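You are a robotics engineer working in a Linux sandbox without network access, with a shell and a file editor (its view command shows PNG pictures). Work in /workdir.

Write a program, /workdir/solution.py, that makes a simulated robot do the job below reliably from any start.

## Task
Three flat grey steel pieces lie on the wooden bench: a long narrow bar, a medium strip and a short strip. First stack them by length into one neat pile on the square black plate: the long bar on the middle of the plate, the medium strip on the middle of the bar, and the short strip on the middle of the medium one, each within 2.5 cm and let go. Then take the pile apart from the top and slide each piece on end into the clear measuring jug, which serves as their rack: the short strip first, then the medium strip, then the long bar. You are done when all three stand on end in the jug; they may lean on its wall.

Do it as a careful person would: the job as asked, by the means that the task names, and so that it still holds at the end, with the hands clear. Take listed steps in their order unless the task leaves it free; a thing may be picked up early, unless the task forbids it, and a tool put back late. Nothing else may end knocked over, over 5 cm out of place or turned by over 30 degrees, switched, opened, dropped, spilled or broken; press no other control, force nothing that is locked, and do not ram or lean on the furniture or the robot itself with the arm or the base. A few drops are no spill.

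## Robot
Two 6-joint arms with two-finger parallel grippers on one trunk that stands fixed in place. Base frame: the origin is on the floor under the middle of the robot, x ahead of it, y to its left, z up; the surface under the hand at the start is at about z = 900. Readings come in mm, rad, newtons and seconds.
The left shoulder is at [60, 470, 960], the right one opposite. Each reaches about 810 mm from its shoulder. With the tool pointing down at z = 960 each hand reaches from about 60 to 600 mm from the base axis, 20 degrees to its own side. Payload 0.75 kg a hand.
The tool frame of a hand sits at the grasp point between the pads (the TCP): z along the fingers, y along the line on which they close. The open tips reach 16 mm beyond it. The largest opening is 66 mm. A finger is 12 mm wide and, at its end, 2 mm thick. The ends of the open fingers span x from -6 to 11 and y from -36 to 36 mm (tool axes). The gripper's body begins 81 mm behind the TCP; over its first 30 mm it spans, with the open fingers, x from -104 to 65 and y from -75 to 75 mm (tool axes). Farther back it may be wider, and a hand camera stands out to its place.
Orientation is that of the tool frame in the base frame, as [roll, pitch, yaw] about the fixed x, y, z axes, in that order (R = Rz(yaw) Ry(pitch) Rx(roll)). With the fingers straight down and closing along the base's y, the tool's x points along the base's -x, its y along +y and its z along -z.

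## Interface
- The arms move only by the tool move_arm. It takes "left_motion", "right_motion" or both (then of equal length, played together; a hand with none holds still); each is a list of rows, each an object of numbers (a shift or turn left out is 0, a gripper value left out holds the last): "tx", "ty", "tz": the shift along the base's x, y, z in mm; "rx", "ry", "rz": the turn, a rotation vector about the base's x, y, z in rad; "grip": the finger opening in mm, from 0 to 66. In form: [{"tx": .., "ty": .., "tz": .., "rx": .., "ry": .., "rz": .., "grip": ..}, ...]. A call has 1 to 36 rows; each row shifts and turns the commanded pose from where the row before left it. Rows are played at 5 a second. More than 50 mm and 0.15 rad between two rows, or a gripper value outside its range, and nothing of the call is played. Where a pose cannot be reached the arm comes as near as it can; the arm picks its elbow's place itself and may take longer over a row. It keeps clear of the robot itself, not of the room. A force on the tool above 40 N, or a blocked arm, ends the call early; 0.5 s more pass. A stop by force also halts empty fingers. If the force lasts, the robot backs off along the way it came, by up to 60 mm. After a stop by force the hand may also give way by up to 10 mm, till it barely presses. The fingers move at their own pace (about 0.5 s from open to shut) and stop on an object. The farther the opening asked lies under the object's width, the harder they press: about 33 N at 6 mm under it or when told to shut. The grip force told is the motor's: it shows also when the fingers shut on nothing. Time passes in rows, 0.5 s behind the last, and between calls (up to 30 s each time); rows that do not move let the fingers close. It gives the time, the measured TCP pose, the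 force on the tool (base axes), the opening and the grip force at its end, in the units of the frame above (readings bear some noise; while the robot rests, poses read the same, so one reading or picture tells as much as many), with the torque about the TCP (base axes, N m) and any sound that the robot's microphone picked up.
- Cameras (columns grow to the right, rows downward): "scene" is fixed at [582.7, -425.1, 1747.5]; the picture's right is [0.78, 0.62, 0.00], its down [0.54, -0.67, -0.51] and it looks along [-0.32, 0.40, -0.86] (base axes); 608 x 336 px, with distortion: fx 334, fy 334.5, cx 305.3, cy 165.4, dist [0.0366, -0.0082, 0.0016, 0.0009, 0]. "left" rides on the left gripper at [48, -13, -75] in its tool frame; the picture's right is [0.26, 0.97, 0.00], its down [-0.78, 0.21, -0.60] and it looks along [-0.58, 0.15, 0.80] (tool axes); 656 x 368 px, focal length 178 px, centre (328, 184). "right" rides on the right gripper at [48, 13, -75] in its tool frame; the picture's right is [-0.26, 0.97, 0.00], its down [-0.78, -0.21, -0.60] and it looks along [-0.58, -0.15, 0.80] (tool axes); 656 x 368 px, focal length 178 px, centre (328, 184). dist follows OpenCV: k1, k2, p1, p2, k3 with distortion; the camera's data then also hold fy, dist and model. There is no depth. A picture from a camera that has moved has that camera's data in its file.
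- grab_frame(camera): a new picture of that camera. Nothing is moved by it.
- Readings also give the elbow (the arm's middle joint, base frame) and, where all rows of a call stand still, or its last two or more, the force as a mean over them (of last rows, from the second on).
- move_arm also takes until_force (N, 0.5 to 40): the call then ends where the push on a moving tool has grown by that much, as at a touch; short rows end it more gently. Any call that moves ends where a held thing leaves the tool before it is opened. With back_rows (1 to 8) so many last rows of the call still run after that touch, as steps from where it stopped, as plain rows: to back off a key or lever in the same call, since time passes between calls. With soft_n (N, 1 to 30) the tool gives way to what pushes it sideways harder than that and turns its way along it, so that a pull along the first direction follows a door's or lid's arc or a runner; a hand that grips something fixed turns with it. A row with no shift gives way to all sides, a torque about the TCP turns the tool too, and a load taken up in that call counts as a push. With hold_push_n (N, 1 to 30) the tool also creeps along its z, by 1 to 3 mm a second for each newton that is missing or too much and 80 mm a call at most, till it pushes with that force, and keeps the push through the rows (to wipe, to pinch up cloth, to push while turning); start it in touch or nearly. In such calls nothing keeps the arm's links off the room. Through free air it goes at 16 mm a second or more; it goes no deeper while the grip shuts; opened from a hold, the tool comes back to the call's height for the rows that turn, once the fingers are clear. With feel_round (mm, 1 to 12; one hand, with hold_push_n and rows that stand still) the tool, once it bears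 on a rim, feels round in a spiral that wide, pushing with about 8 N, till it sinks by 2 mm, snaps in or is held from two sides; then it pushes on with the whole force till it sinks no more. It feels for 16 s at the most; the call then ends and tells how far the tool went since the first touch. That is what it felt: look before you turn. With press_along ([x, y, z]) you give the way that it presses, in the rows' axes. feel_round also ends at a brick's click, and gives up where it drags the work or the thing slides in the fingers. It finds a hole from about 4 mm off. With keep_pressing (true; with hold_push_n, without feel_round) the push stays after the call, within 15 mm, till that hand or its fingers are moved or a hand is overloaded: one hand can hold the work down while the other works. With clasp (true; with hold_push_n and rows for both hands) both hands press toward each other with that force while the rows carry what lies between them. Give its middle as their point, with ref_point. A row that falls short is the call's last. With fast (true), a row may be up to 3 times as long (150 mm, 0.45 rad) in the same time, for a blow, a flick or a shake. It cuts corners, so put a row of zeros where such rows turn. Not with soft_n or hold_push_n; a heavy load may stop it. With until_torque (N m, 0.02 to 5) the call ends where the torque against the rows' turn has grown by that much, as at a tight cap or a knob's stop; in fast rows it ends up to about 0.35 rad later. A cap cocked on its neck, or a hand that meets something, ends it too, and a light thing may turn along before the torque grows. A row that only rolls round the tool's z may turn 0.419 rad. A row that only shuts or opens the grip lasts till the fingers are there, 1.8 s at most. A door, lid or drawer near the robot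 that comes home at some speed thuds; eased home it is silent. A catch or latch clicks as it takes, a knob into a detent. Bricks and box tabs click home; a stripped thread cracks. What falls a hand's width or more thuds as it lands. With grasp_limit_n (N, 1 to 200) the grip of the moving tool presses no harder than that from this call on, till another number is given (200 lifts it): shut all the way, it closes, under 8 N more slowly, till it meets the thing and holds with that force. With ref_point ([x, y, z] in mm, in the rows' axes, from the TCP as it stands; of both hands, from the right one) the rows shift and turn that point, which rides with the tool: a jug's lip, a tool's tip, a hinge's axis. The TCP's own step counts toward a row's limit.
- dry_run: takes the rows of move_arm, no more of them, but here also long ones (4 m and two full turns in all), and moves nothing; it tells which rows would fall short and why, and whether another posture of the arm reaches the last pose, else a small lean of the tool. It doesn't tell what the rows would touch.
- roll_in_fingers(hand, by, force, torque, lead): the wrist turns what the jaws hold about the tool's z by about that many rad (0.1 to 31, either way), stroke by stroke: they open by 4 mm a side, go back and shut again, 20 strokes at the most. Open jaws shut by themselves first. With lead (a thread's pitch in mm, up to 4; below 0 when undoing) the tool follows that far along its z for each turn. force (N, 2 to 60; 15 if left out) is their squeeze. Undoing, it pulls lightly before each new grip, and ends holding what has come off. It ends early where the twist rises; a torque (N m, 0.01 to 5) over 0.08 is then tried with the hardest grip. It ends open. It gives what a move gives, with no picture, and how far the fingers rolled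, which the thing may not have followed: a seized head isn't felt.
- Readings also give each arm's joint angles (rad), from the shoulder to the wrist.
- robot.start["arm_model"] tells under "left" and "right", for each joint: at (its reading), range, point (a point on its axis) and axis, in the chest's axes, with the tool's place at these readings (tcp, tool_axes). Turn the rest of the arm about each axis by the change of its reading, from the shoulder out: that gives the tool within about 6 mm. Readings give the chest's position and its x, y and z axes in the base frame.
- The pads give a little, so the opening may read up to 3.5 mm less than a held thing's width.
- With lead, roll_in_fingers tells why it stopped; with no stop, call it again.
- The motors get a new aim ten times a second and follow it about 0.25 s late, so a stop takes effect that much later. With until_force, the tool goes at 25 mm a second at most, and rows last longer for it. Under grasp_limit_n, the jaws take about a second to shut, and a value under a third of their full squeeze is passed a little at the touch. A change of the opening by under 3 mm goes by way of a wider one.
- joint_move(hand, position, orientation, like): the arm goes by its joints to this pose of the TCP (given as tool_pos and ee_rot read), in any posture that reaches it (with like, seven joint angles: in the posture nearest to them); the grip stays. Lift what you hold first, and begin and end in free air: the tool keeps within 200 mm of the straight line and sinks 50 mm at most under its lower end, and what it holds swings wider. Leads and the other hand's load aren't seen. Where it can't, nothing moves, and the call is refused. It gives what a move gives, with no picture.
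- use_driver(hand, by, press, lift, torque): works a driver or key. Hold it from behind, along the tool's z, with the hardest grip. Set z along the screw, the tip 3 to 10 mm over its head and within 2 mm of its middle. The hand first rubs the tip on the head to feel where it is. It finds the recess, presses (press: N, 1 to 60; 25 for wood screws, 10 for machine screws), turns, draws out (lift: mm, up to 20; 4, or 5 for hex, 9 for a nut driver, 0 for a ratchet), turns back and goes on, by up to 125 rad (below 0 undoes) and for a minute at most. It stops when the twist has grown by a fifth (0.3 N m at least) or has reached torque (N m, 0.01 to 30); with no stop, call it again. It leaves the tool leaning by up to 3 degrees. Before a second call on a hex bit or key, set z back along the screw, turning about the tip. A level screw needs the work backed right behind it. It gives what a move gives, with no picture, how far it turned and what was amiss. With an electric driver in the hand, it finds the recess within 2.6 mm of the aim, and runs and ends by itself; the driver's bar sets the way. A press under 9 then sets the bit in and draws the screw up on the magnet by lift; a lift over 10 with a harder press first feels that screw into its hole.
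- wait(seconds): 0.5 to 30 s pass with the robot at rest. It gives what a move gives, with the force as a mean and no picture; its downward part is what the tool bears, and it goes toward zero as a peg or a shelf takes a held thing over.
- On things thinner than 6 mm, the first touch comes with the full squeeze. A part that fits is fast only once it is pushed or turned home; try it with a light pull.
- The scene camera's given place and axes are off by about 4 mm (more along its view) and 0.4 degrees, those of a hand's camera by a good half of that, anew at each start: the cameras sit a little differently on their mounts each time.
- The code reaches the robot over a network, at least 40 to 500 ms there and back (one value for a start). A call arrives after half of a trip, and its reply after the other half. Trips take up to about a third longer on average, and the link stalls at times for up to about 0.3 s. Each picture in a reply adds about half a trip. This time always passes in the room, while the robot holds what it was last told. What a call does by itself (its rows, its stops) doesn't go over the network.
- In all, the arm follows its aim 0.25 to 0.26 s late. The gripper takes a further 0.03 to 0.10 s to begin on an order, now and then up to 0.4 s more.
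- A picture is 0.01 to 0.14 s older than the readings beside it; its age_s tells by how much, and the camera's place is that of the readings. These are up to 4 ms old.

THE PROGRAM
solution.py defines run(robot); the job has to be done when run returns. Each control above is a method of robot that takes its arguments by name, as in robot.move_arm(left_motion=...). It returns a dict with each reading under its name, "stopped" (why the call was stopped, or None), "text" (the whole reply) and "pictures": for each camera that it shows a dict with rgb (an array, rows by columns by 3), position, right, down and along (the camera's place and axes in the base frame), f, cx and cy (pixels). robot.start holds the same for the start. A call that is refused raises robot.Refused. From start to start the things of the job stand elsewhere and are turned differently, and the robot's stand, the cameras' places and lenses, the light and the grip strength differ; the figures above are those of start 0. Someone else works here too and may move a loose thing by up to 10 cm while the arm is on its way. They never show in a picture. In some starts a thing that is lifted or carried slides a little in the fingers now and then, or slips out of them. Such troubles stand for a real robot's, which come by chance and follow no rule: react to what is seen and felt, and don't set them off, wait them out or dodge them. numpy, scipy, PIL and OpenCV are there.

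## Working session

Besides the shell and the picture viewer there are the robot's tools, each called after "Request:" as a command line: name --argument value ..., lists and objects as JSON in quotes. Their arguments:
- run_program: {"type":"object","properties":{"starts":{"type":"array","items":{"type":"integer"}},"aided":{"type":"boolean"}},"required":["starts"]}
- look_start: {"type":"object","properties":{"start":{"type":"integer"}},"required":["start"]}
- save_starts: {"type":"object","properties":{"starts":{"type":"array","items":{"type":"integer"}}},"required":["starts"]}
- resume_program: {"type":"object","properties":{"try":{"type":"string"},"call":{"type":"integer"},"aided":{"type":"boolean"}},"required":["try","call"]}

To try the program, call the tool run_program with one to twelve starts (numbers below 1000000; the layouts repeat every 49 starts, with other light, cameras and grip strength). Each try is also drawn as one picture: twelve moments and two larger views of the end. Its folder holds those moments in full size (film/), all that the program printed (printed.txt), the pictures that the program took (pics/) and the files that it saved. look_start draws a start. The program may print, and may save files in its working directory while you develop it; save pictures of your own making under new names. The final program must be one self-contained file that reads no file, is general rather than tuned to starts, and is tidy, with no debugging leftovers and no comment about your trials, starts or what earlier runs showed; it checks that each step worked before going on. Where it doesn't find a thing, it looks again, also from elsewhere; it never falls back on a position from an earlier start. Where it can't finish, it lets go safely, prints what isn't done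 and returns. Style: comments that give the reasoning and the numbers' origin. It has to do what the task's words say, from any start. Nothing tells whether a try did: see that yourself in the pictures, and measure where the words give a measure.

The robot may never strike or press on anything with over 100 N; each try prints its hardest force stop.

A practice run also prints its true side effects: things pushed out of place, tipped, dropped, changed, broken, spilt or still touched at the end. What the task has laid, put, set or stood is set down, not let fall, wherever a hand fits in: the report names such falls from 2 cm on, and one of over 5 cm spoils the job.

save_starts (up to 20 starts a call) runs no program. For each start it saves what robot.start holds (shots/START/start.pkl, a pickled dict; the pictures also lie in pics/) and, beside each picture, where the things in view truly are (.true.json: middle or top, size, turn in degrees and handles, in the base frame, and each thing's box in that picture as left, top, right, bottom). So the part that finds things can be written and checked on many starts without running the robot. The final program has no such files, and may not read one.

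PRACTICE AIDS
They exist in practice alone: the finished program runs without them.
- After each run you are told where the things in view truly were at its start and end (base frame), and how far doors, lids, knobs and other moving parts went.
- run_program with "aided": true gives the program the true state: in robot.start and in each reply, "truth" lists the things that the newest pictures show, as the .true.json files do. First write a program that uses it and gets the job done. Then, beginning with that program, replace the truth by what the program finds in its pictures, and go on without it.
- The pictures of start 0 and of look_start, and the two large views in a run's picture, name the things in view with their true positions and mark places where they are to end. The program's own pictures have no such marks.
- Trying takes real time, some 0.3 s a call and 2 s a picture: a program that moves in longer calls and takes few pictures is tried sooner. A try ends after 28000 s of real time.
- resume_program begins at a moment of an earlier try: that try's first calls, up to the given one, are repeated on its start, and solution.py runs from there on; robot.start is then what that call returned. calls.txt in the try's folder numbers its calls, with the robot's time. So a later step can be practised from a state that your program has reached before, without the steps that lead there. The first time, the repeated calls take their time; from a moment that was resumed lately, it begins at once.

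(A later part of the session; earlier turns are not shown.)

View /workdir/dev/b.png

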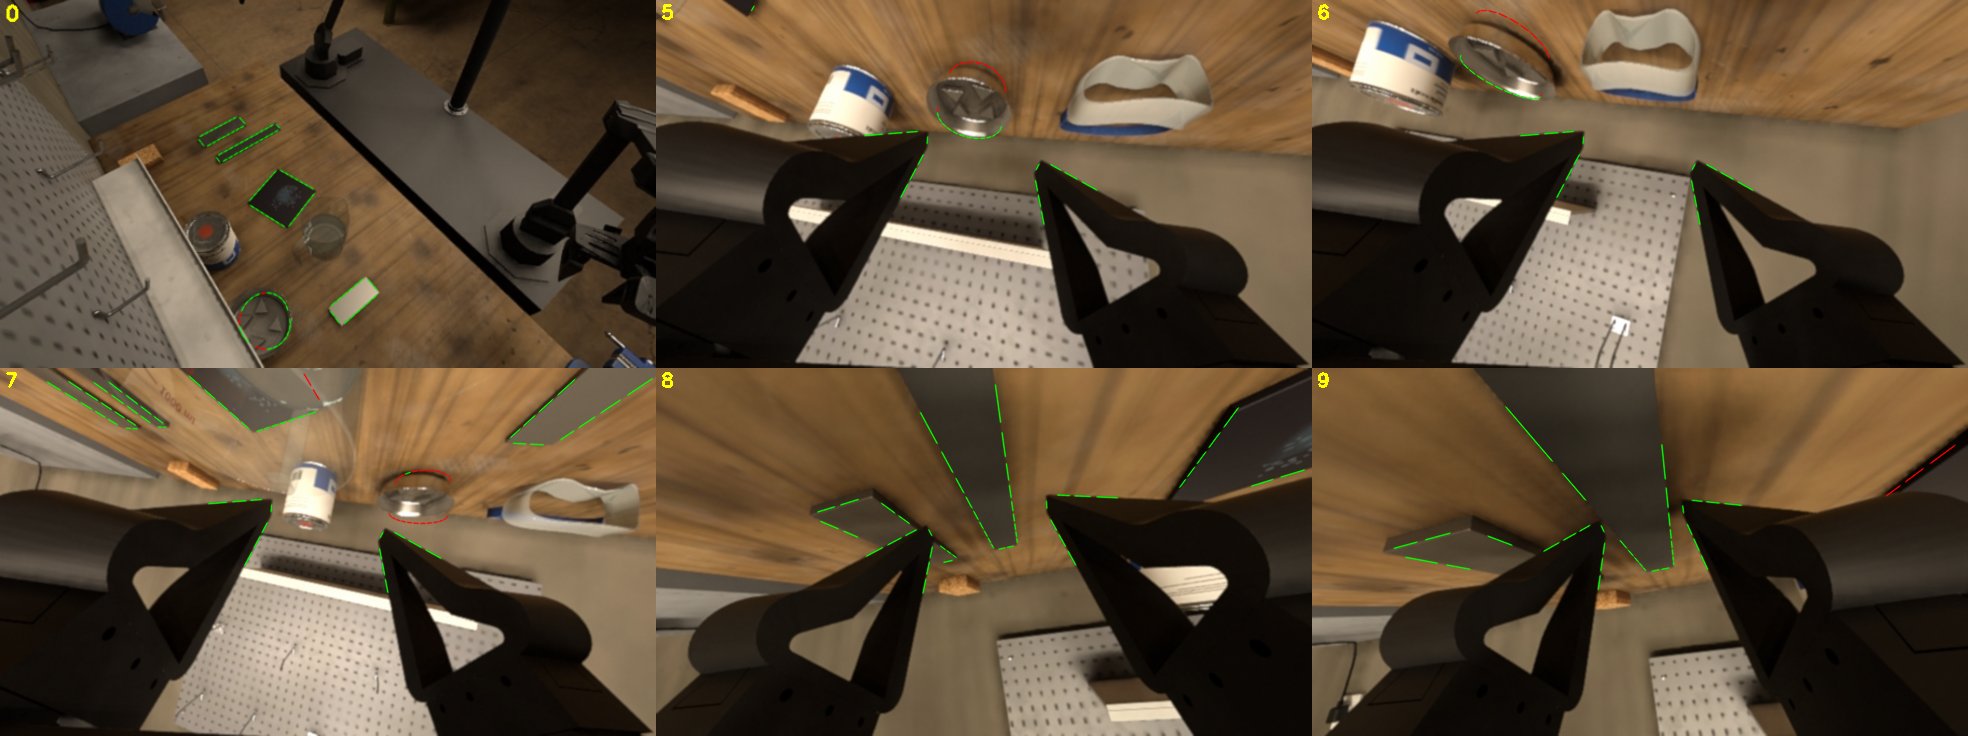

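View /workdir/dev/a.png

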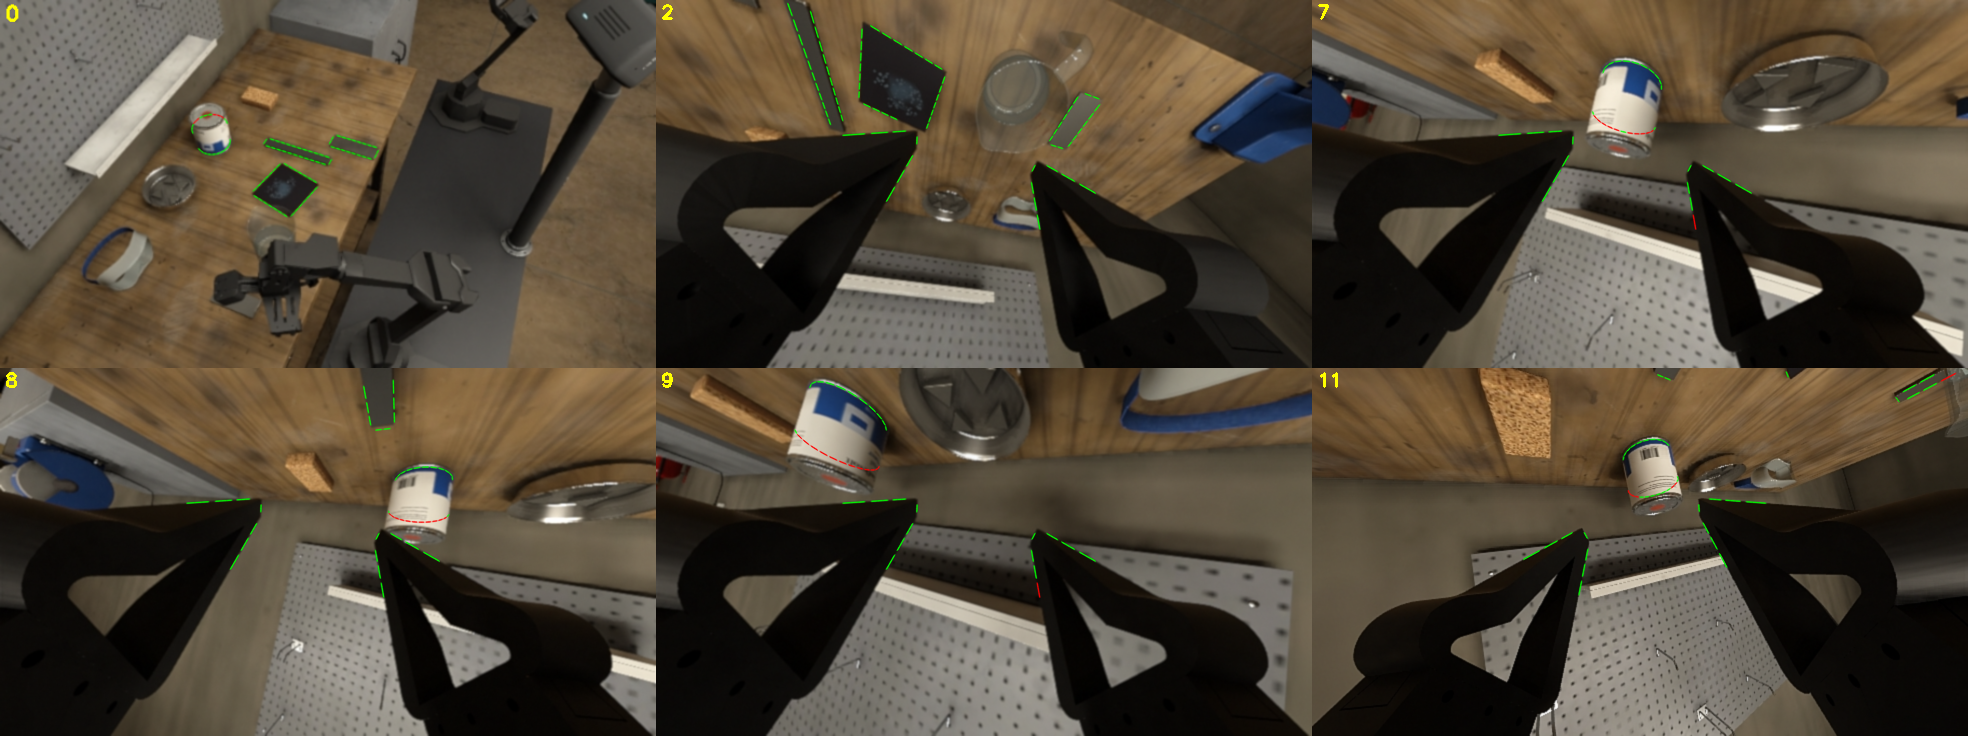

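Request:
save_starts --starts '[147,148,149,150,151,152,153,154,155,156,157,158,159,160,161,162,163,164,165,166]'

```text
shots/147: start.pkl, pics/000_scene.true.json, pics/000_right.true.json, pics/000_left.true.json
shots/148: start.pkl, pics/000_scene.true.json, pics/000_right.true.json, pics/000_left.true.json
shots/149: start.pkl, pics/000_scene.true.json, pics/000_right.true.json, pics/000_left.true.json
shots/150: start.pkl, pics/000_scene.true.json, pics/000_right.true.json, pics/000_left.true.json
shots/151: start.pkl, pics/000_scene.true.json, pics/000_right.true.json, pics/000_left.true.json
shots/152: start.pkl, pics/000_scene.true.json, pics/000_right.true.json, pics/000_left.true.json
shots/153: start.pkl, pics/000_scene.true.json, pics/000_right.true.json, pics/000_left.true.json
shots/154: start.pkl, pics/000_scene.true.json, pics/000_right.true.json, pics/000_left.true.json
shots/155: start.pkl, pics/000_scene.true.json, pics/000_right.true.json, pics/000_left.true.json
shots/156: start.pkl, pics/000_scene.true.json, pics/000_right.true.json, pics/000_left.true.json
shots/157: start.pkl, pics/000_scene.true.json, pics/000_right.true.json, pics/000_left.true.json
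shots/158: start.pkl, pics/000_scene.true.json, pics/000_right.true.json, pics/000_left.true.json
shots/159: start.pkl, pics/000_scene.true.json, pics/000_right.true.json, pics/000_left.true.json
shots/160: start.pkl, pics/000_scene.true.json, pics/000_right.true.json, pics/000_left.true.json
shots/161: start.pkl, pics/000_scene.true.json, pics/000_right.true.json, pics/000_left.true.json
shots/162: start.pkl, pics/000_scene.true.json, pics/000_right.true.json, pics/000_left.true.json
shots/163: start.pkl, pics/000_scene.true.json, pics/000_right.true.json, pics/000_left.true.json
shots/164: start.pkl, pics/000_scene.true.json, pics/000_right.true.json, pics/000_left.true.json
shots/165: start.pkl, pics/000_scene.true.json, pics/000_right.true.json, pics/000_left.true.json
shots/166: start.pkl, pics/000_scene.true.json, pics/000_right.true.json, pics/000_left.true.json
```

Request:
save_starts --starts '[167,168,169,170,171,172,173,174,175,176,177,178,179,180,181,182,183,184,185,186]'

```text
shots/167: start.pkl, pics/000_scene.true.json, pics/000_right.true.json, pics/000_left.true.json
shots/168: start.pkl, pics/000_scene.true.json, pics/000_right.true.json, pics/000_left.true.json
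shots/169: start.pkl, pics/000_scene.true.json, pics/000_right.true.json, pics/000_left.true.json
shots/170: start.pkl, pics/000_scene.true.json, pics/000_right.true.json, pics/000_left.true.json
shots/171: start.pkl, pics/000_scene.true.json, pics/000_right.true.json, pics/000_left.true.json
shots/172: start.pkl, pics/000_scene.true.json, pics/000_right.true.json, pics/000_left.true.json
shots/173: start.pkl, pics/000_scene.true.json, pics/000_right.true.json, pics/000_left.true.json
shots/174: start.pkl, pics/000_scene.true.json, pics/000_right.true.json, pics/000_left.true.json
shots/175: start.pkl, pics/000_scene.true.json, pics/000_right.true.json, pics/000_left.true.json
shots/176: start.pkl, pics/000_scene.true.json, pics/000_right.true.json, pics/000_left.true.json
shots/177: start.pkl, pics/000_scene.true.json, pics/000_right.true.json, pics/000_left.true.json
shots/178: start.pkl, pics/000_scene.true.json, pics/000_right.true.json, pics/000_left.true.json
shots/179: start.pkl, pics/000_scene.true.json, pics/000_right.true.json, pics/000_left.true.json
shots/180: start.pkl, pics/000_scene.true.json, pics/000_right.true.json, pics/000_left.true.json
shots/181: start.pkl, pics/000_scene.true.json, pics/000_right.true.json, pics/000_left.true.json
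shots/182: start.pkl, pics/000_scene.true.json, pics/000_right.true.json, pics/000_left.true.json
shots/183: start.pkl, pics/000_scene.true.json, pics/000_right.true.json, pics/000_left.true.json
shots/184: start.pkl, pics/000_scene.true.json, pics/000_right.true.json, pics/000_left.true.json
shots/185: start.pkl, pics/000_scene.true.json, pics/000_right.true.json, pics/000_left.true.json
shots/186: start.pkl, pics/000_scene.true.json, pics/000_right.true.json, pics/000_left.true.json
```

Request:
save_starts --starts '[187,188,189,190,191,192,193,194,195,196,197,198,199,200,201,202,203,204,205,206]'

```text
shots/187: start.pkl, pics/000_scene.true.json, pics/000_right.true.json, pics/000_left.true.json
shots/188: start.pkl, pics/000_scene.true.json, pics/000_right.true.json, pics/000_left.true.json
shots/189: start.pkl, pics/000_scene.true.json, pics/000_right.true.json, pics/000_left.true.json
shots/190: start.pkl, pics/000_scene.true.json, pics/000_right.true.json, pics/000_left.true.json
shots/191: start.pkl, pics/000_scene.true.json, pics/000_right.true.json, pics/000_left.true.json
shots/192: start.pkl, pics/000_scene.true.json, pics/000_right.true.json, pics/000_left.true.json
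shots/193: start.pkl, pics/000_scene.true.json, pics/000_right.true.json, pics/000_left.true.json
shots/194: start.pkl, pics/000_scene.true.json, pics/000_right.true.json, pics/000_left.true.json
shots/195: start.pkl, pics/000_scene.true.json, pics/000_right.true.json, pics/000_left.true.json
shots/196: start.pkl, pics/000_scene.true.json, pics/000_right.true.json, pics/000_left.true.json
shots/197: start.pkl, pics/000_scene.true.json, pics/000_right.true.json, pics/000_left.true.json
shots/198: start.pkl, pics/000_scene.true.json, pics/000_right.true.json, pics/000_left.true.json
shots/199: start.pkl, pics/000_scene.true.json, pics/000_right.true.json, pics/000_left.true.json
shots/200: start.pkl, pics/000_scene.true.json, pics/000_right.true.json, pics/000_left.true.json
shots/201: start.pkl, pics/000_scene.true.json, pics/000_right.true.json, pics/000_left.true.json
shots/202: start.pkl, pics/000_scene.true.json, pics/000_right.true.json, pics/000_left.true.json
shots/203: start.pkl, pics/000_scene.true.json, pics/000_right.true.json, pics/000_left.true.json
shots/204: start.pkl, pics/000_scene.true.json, pics/000_right.true.json, pics/000_left.true.json
shots/205: start.pkl, pics/000_scene.true.json, pics/000_right.true.json, pics/000_left.true.json
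shots/206: start.pkl, pics/000_scene.true.json, pics/000_right.true.json, pics/000_left.true.json
```

Request:
save_starts --starts '[207,208,209,210,211,212,213,214,215,216,217,218,219,220,221,222,223,224,225,226]'

```text
shots/207: start.pkl, pics/000_scene.true.json, pics/000_right.true.json, pics/000_left.true.json
shots/208: start.pkl, pics/000_scene.true.json, pics/000_right.true.json, pics/000_left.true.json
shots/209: start.pkl, pics/000_scene.true.json, pics/000_right.true.json, pics/000_left.true.json
shots/210: start.pkl, pics/000_scene.true.json, pics/000_right.true.json, pics/000_left.true.json
shots/211: start.pkl, pics/000_scene.true.json, pics/000_right.true.json, pics/000_left.true.json
shots/212: start.pkl, pics/000_scene.true.json, pics/000_right.true.json, pics/000_left.true.json
shots/213: start.pkl, pics/000_scene.true.json, pics/000_right.true.json, pics/000_left.true.json
shots/214: start.pkl, pics/000_scene.true.json, pics/000_right.true.json, pics/000_left.true.json
shots/215: start.pkl, pics/000_scene.true.json, pics/000_right.true.json, pics/000_left.true.json
shots/216: start.pkl, pics/000_scene.true.json, pics/000_right.true.json, pics/000_left.true.json
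shots/217: start.pkl, pics/000_scene.true.json, pics/000_right.true.json, pics/000_left.true.json
shots/218: start.pkl, pics/000_scene.true.json, pics/000_right.true.json, pics/000_left.true.json
shots/219: start.pkl, pics/000_scene.true.json, pics/000_right.true.json, pics/000_left.true.json
shots/220: start.pkl, pics/000_scene.true.json, pics/000_right.true.json, pics/000_left.true.json
shots/221: start.pkl, pics/000_scene.true.json, pics/000_right.true.json, pics/000_left.true.json
shots/222: start.pkl, pics/000_scene.true.json, pics/000_right.true.json, pics/000_left.true.json
shots/223: start.pkl, pics/000_scene.true.json, pics/000_right.true.json, pics/000_left.true.json
shots/224: start.pkl, pics/000_scene.true.json, pics/000_right.true.json, pics/000_left.true.json
shots/225: start.pkl, pics/000_scene.true.json, pics/000_right.true.json, pics/000_left.true.json
shots/226: start.pkl, pics/000_scene.true.json, pics/000_right.true.json, pics/000_left.true.json
```

Request:
save_starts --starts '[227,228,229,230,231,232,233,234,235,236,237,238,239,240,241,242,243,244,137,142]'

```text
shots/227: start.pkl, pics/000_scene.true.json, pics/000_right.true.json, pics/000_left.true.json
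shots/228: start.pkl, pics/000_scene.true.json, pics/000_right.true.json, pics/000_left.true.json
shots/229: start.pkl, pics/000_scene.true.json, pics/000_right.true.json, pics/000_left.true.json
shots/230: start.pkl, pics/000_scene.true.json, pics/000_right.true.json, pics/000_left.true.json
shots/231: start.pkl, pics/000_scene.true.json, pics/000_right.true.json, pics/000_left.true.json
shots/232: start.pkl, pics/000_scene.true.json, pics/000_right.true.json, pics/000_left.true.json
shots/233: start.pkl, pics/000_scene.true.json, pics/000_right.true.json, pics/000_left.true.json
shots/234: start.pkl, pics/000_scene.true.json, pics/000_right.true.json, pics/000_left.true.json
shots/235: start.pkl, pics/000_scene.true.json, pics/000_right.true.json, pics/000_left.true.json
shots/236: start.pkl, pics/000_scene.true.json, pics/000_right.true.json, pics/000_left.true.json
shots/237: start.pkl, pics/000_scene.true.json, pics/000_right.true.json, pics/000_left.true.json
shots/238: start.pkl, pics/000_scene.true.json, pics/000_right.true.json, pics/000_left.true.json
shots/239: start.pkl, pics/000_scene.true.json, pics/000_right.true.json, pics/000_left.true.json
shots/240: start.pkl, pics/000_scene.true.json, pics/000_right.true.json, pics/000_left.true.json
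shots/241: start.pkl, pics/000_scene.true.json, pics/000_right.true.json, pics/000_left.true.json
shots/242: start.pkl, pics/000_scene.true.json, pics/000_right.true.json, pics/000_left.true.json
shots/243: start.pkl, pics/000_scene.true.json, pics/000_right.true.json, pics/000_left.true.json
shots/244: start.pkl, pics/000_scene.true.json, pics/000_right.true.json, pics/000_left.true.json
shots/137: start.pkl, pics/000_scene.true.json, pics/000_right.true.json, pics/000_left.true.json
shots/142: start.pkl, pics/000_scene.true.json, pics/000_right.true.json, pics/000_left.true.json
```

```bash
cd /workdir; cat dv.py; cat t1.py; cat t12.py; df -h . | tail -1; du -sh runs shots
```

```text
import json,pickle,numpy as np,cv2
from mont import mont
def load(i):
    s=pickle.load(open(f'/workdir/shots/{i}/start.pkl','rb'))
    T={}
    for c in ['scene','left','right']:
        for t in json.load(open(f'/workdir/shots/{i}/pics/000_{c}.true.json'))['things']:
            T[t['name']]=t
    return s,T
def proj(p,P):
    P=np.asarray(P,float)-np.asarray(p['position'])
    x=P@np.asarray(p['right']);y=P@np.asarray(p['down']);z=P@np.asarray(p['along'])
    z=np.maximum(z,1)
    x=x/z;y=y/z
    if 'dist' in p:
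        k1,k2,p1,p2,k3=p['dist'];r2=x*x+y*y;g=1+k1*r2+k2*r2*r2+k3*r2**3
        x,y=x*g+2*p1*x*y+p2*(r2+2*x*x),y*g+p1*(r2+2*y*y)+2*p2*x*y
    return np.stack([p['cx']+p['f']*x,p['cy']+p.get('fy',p['f'])*y],-1)
def rect(t,z=None):
    a=np.radians(t['yaw']);u=np.array([np.cos(a),np.sin(a),0]);v=np.array([-np.sin(a),np.cos(a),0])
    c=np.array(t['centre'],float);c[2]=t['foot_top_z'][1] if z is None else z
    L,W=t['size'][:2]
    return np.array([c+u*L/2*i+v*W/2*j for i,j in [(1,1),(1,-1),(-1,-1),(-1,1)]])
def circ(c,r,z,n=60):
    a=np.linspace(0,2*np.pi,n);return np.stack([c[0]+r*np.cos(a),c[1]+r*np.sin(a),z+0*a],-1)
def draw(im,p,P,col,s=1,closed=True):
    cv2.polylines(im,[np.round(((proj(p,P)+.5)*s-.5)*16).clip(-1e6,1e6).astype(np.int32)],closed,col,1,cv2.LINE_AA,4)
PIECES=['sawn flat bar','long butt strip','short butt strip','scaly cover plate']
def overlay(p,T,s=1):
    im=cv2.resize(p['rgb'][:,:,::-1],None,fx=s,fy=s,interpolation=cv2.INTER_CUBIC)
    for n in PIECES:
        if n in T: draw(im,p,rect(T[n]),(0,255,0),s)
    j=T['water jug'];draw(im,p,circ(j['centre'],60,1045),(0,255,255),s);draw(im,p,circ(j['centre'],50,900),(0,255,255),s)
    return im
exec(open('src/p1.py').read());exec(open('src/p2.py').read())
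import pickle,time,sys
from dv import load,mont
np.set_printoptions(precision=1,suppress=True,linewidth=200)
TN={BAR:'sawn flat bar',MEDIUM:'long butt strip',SHORT:'short butt strip',PLATE:'scaly cover plate',JUG:'water jug'}
def tplace(T,n):
    t=T[TN[n]];c=np.array(t['centre'],float);a=np.radians(t['yaw'])
    if n==JUG:c=c-14.5*heading(a)
    return np.array([c[0],c[1],a])
def show(w,pic,s=1):
    im=cv2.resize(pic.rgb[:,:,::-1].clip(0,255).astype(np.uint8),None,fx=s,fy=s,interpolation=cv2.INTER_CUBIC)
    for n in list(w.lying)+([None] if pic.source!='scene' else []):
        o=w.outline(pic,n) if n else w.fingertips(pic);px,nr=w.view(pic,o,w.state);off,st,sh=pic.snap(px,nr,2,o.contrast,w.blind(pic,n) if n else pic.blind(None,[],0))
        for p,a,b in zip(px,st,sh):
            if b: cv2.polylines(im,[np.round(((p+.5)*s-.5)*16).astype(np.int32)],False,(0,255,0) if a>.45 else (0,0,255),1,cv2.LINE_AA,4)
    return im
def errs(w,T): return ' '.join(f"{n[:3]}{(lambda d:np.r_[d[:2],wrap(d[2],np.pi/(2 if n==PLATE else 1))/DEG*(n!=JUG)])(w.place(n)-tplace(T,n))}" for n in w.lying)
if __name__=='__main__':
  ims=[]
  for i in (0,4,13,27):
    s,_=load(i);L=pickle.load(open(f'runs/008_start{i}/log.pkl','rb'));w=World({h:Arm(h,s) for h in('left','right')})
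    for n in (PLATE,JUG)+PIECES: w.put(n,tplace(L[0]['T'],n)+[3,-3,.02])
    for k,l in enumerate(L):
        t0=time.time();w.readings={h:a.reading(l['state']) for h,a in w.arms.items()}
        pic=Picture(l['cam'],l['pic'],l['state'].get(l['cam']+'_gripper_width',66));w.prepare(pic);c0=w.camera(pic);f=w.refine(pic,w.align(pic));c1=w.camera(pic)
        if k%4==0 or k<2: print(i,l['cam'][0],'d',(c1-c0)[:3,3],'%.1f'%(length((c1-c0)[:3,:3].ravel())/1.41/DEG),{(n or 'f')[:3]:round(float(v),1) for n,v in f.items()},errs(w,l['T']),'%.1fs'%(time.time()-t0))
        if k in(0,1,14) and i!=4: ims.append(show(w,pic))
  cv2.imwrite('dev/a.png',mont([cv2.resize(m,(656,368)) for m in ims],3))
import sys
src=open('t1.py').read().split("if __name__")[0];exec(src)
R=[]
for i in range(int(sys.argv[1]),98,2):
    s,T=load(i);w=World({h:Arm(h,s) for h in('left','right')});w.readings={h:a.reading(s) for h,a in w.arms.items()}
    pic=Picture('scene',s['pictures']['scene']);w.prepare(pic);cam=w.camera(pic);bl=w.blind(pic,None)
    for n in (PLATE,BAR,MEDIUM,SHORT):
        if TN[n] not in T: continue
        P=tplace(T,n);vis=1-sample(bl,pic.pixels(cam,carry(pose(turn(2,P[2]),[P[0],P[1],905]),body(n,(8,4,1),10)))).mean()
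        sc,pl=w.search_flat(pic,n,(P[0]-20,P[0]+20,P[1]-20,P[1]+20),BENCH+SIZE[n][2]/(2 if n==PLATE else 1),P*[9,9,1]);sc+=.1
        w.put(n,pl);del w.lying[n];w.lying['x']=np.array([900.,0,0]);SIZE['x']=(60,60,8);w.slot['x']=w.slot[n]
        fs,fp=w.search_flat(pic,n,AREA,BENCH+SIZE[n][2]/(2 if n==PLATE else 1)) if i%3==0 else (0,None)
        del w.lying['x'],w.slot['x'];w.put(n,pl)
        R.append((i,n,vis,sc,fs,fp))
for n in (PLATE,BAR,MEDIUM,SHORT):
    t=sorted((round(r[3],2),r[0]) for r in R if r[1]==n and r[2]>.99);f=sorted(((round(r[4],2),r[0],tuple(np.round(r[5][:2]).astype(int).tolist())) for r in R if r[1]==n and r[5]),reverse=True)
    print(n,len(t),t[:6],'| false',f[:5])
/dev/vda        252G  4.7G   77G   6% /
2.1G	runs
566M	shots
```

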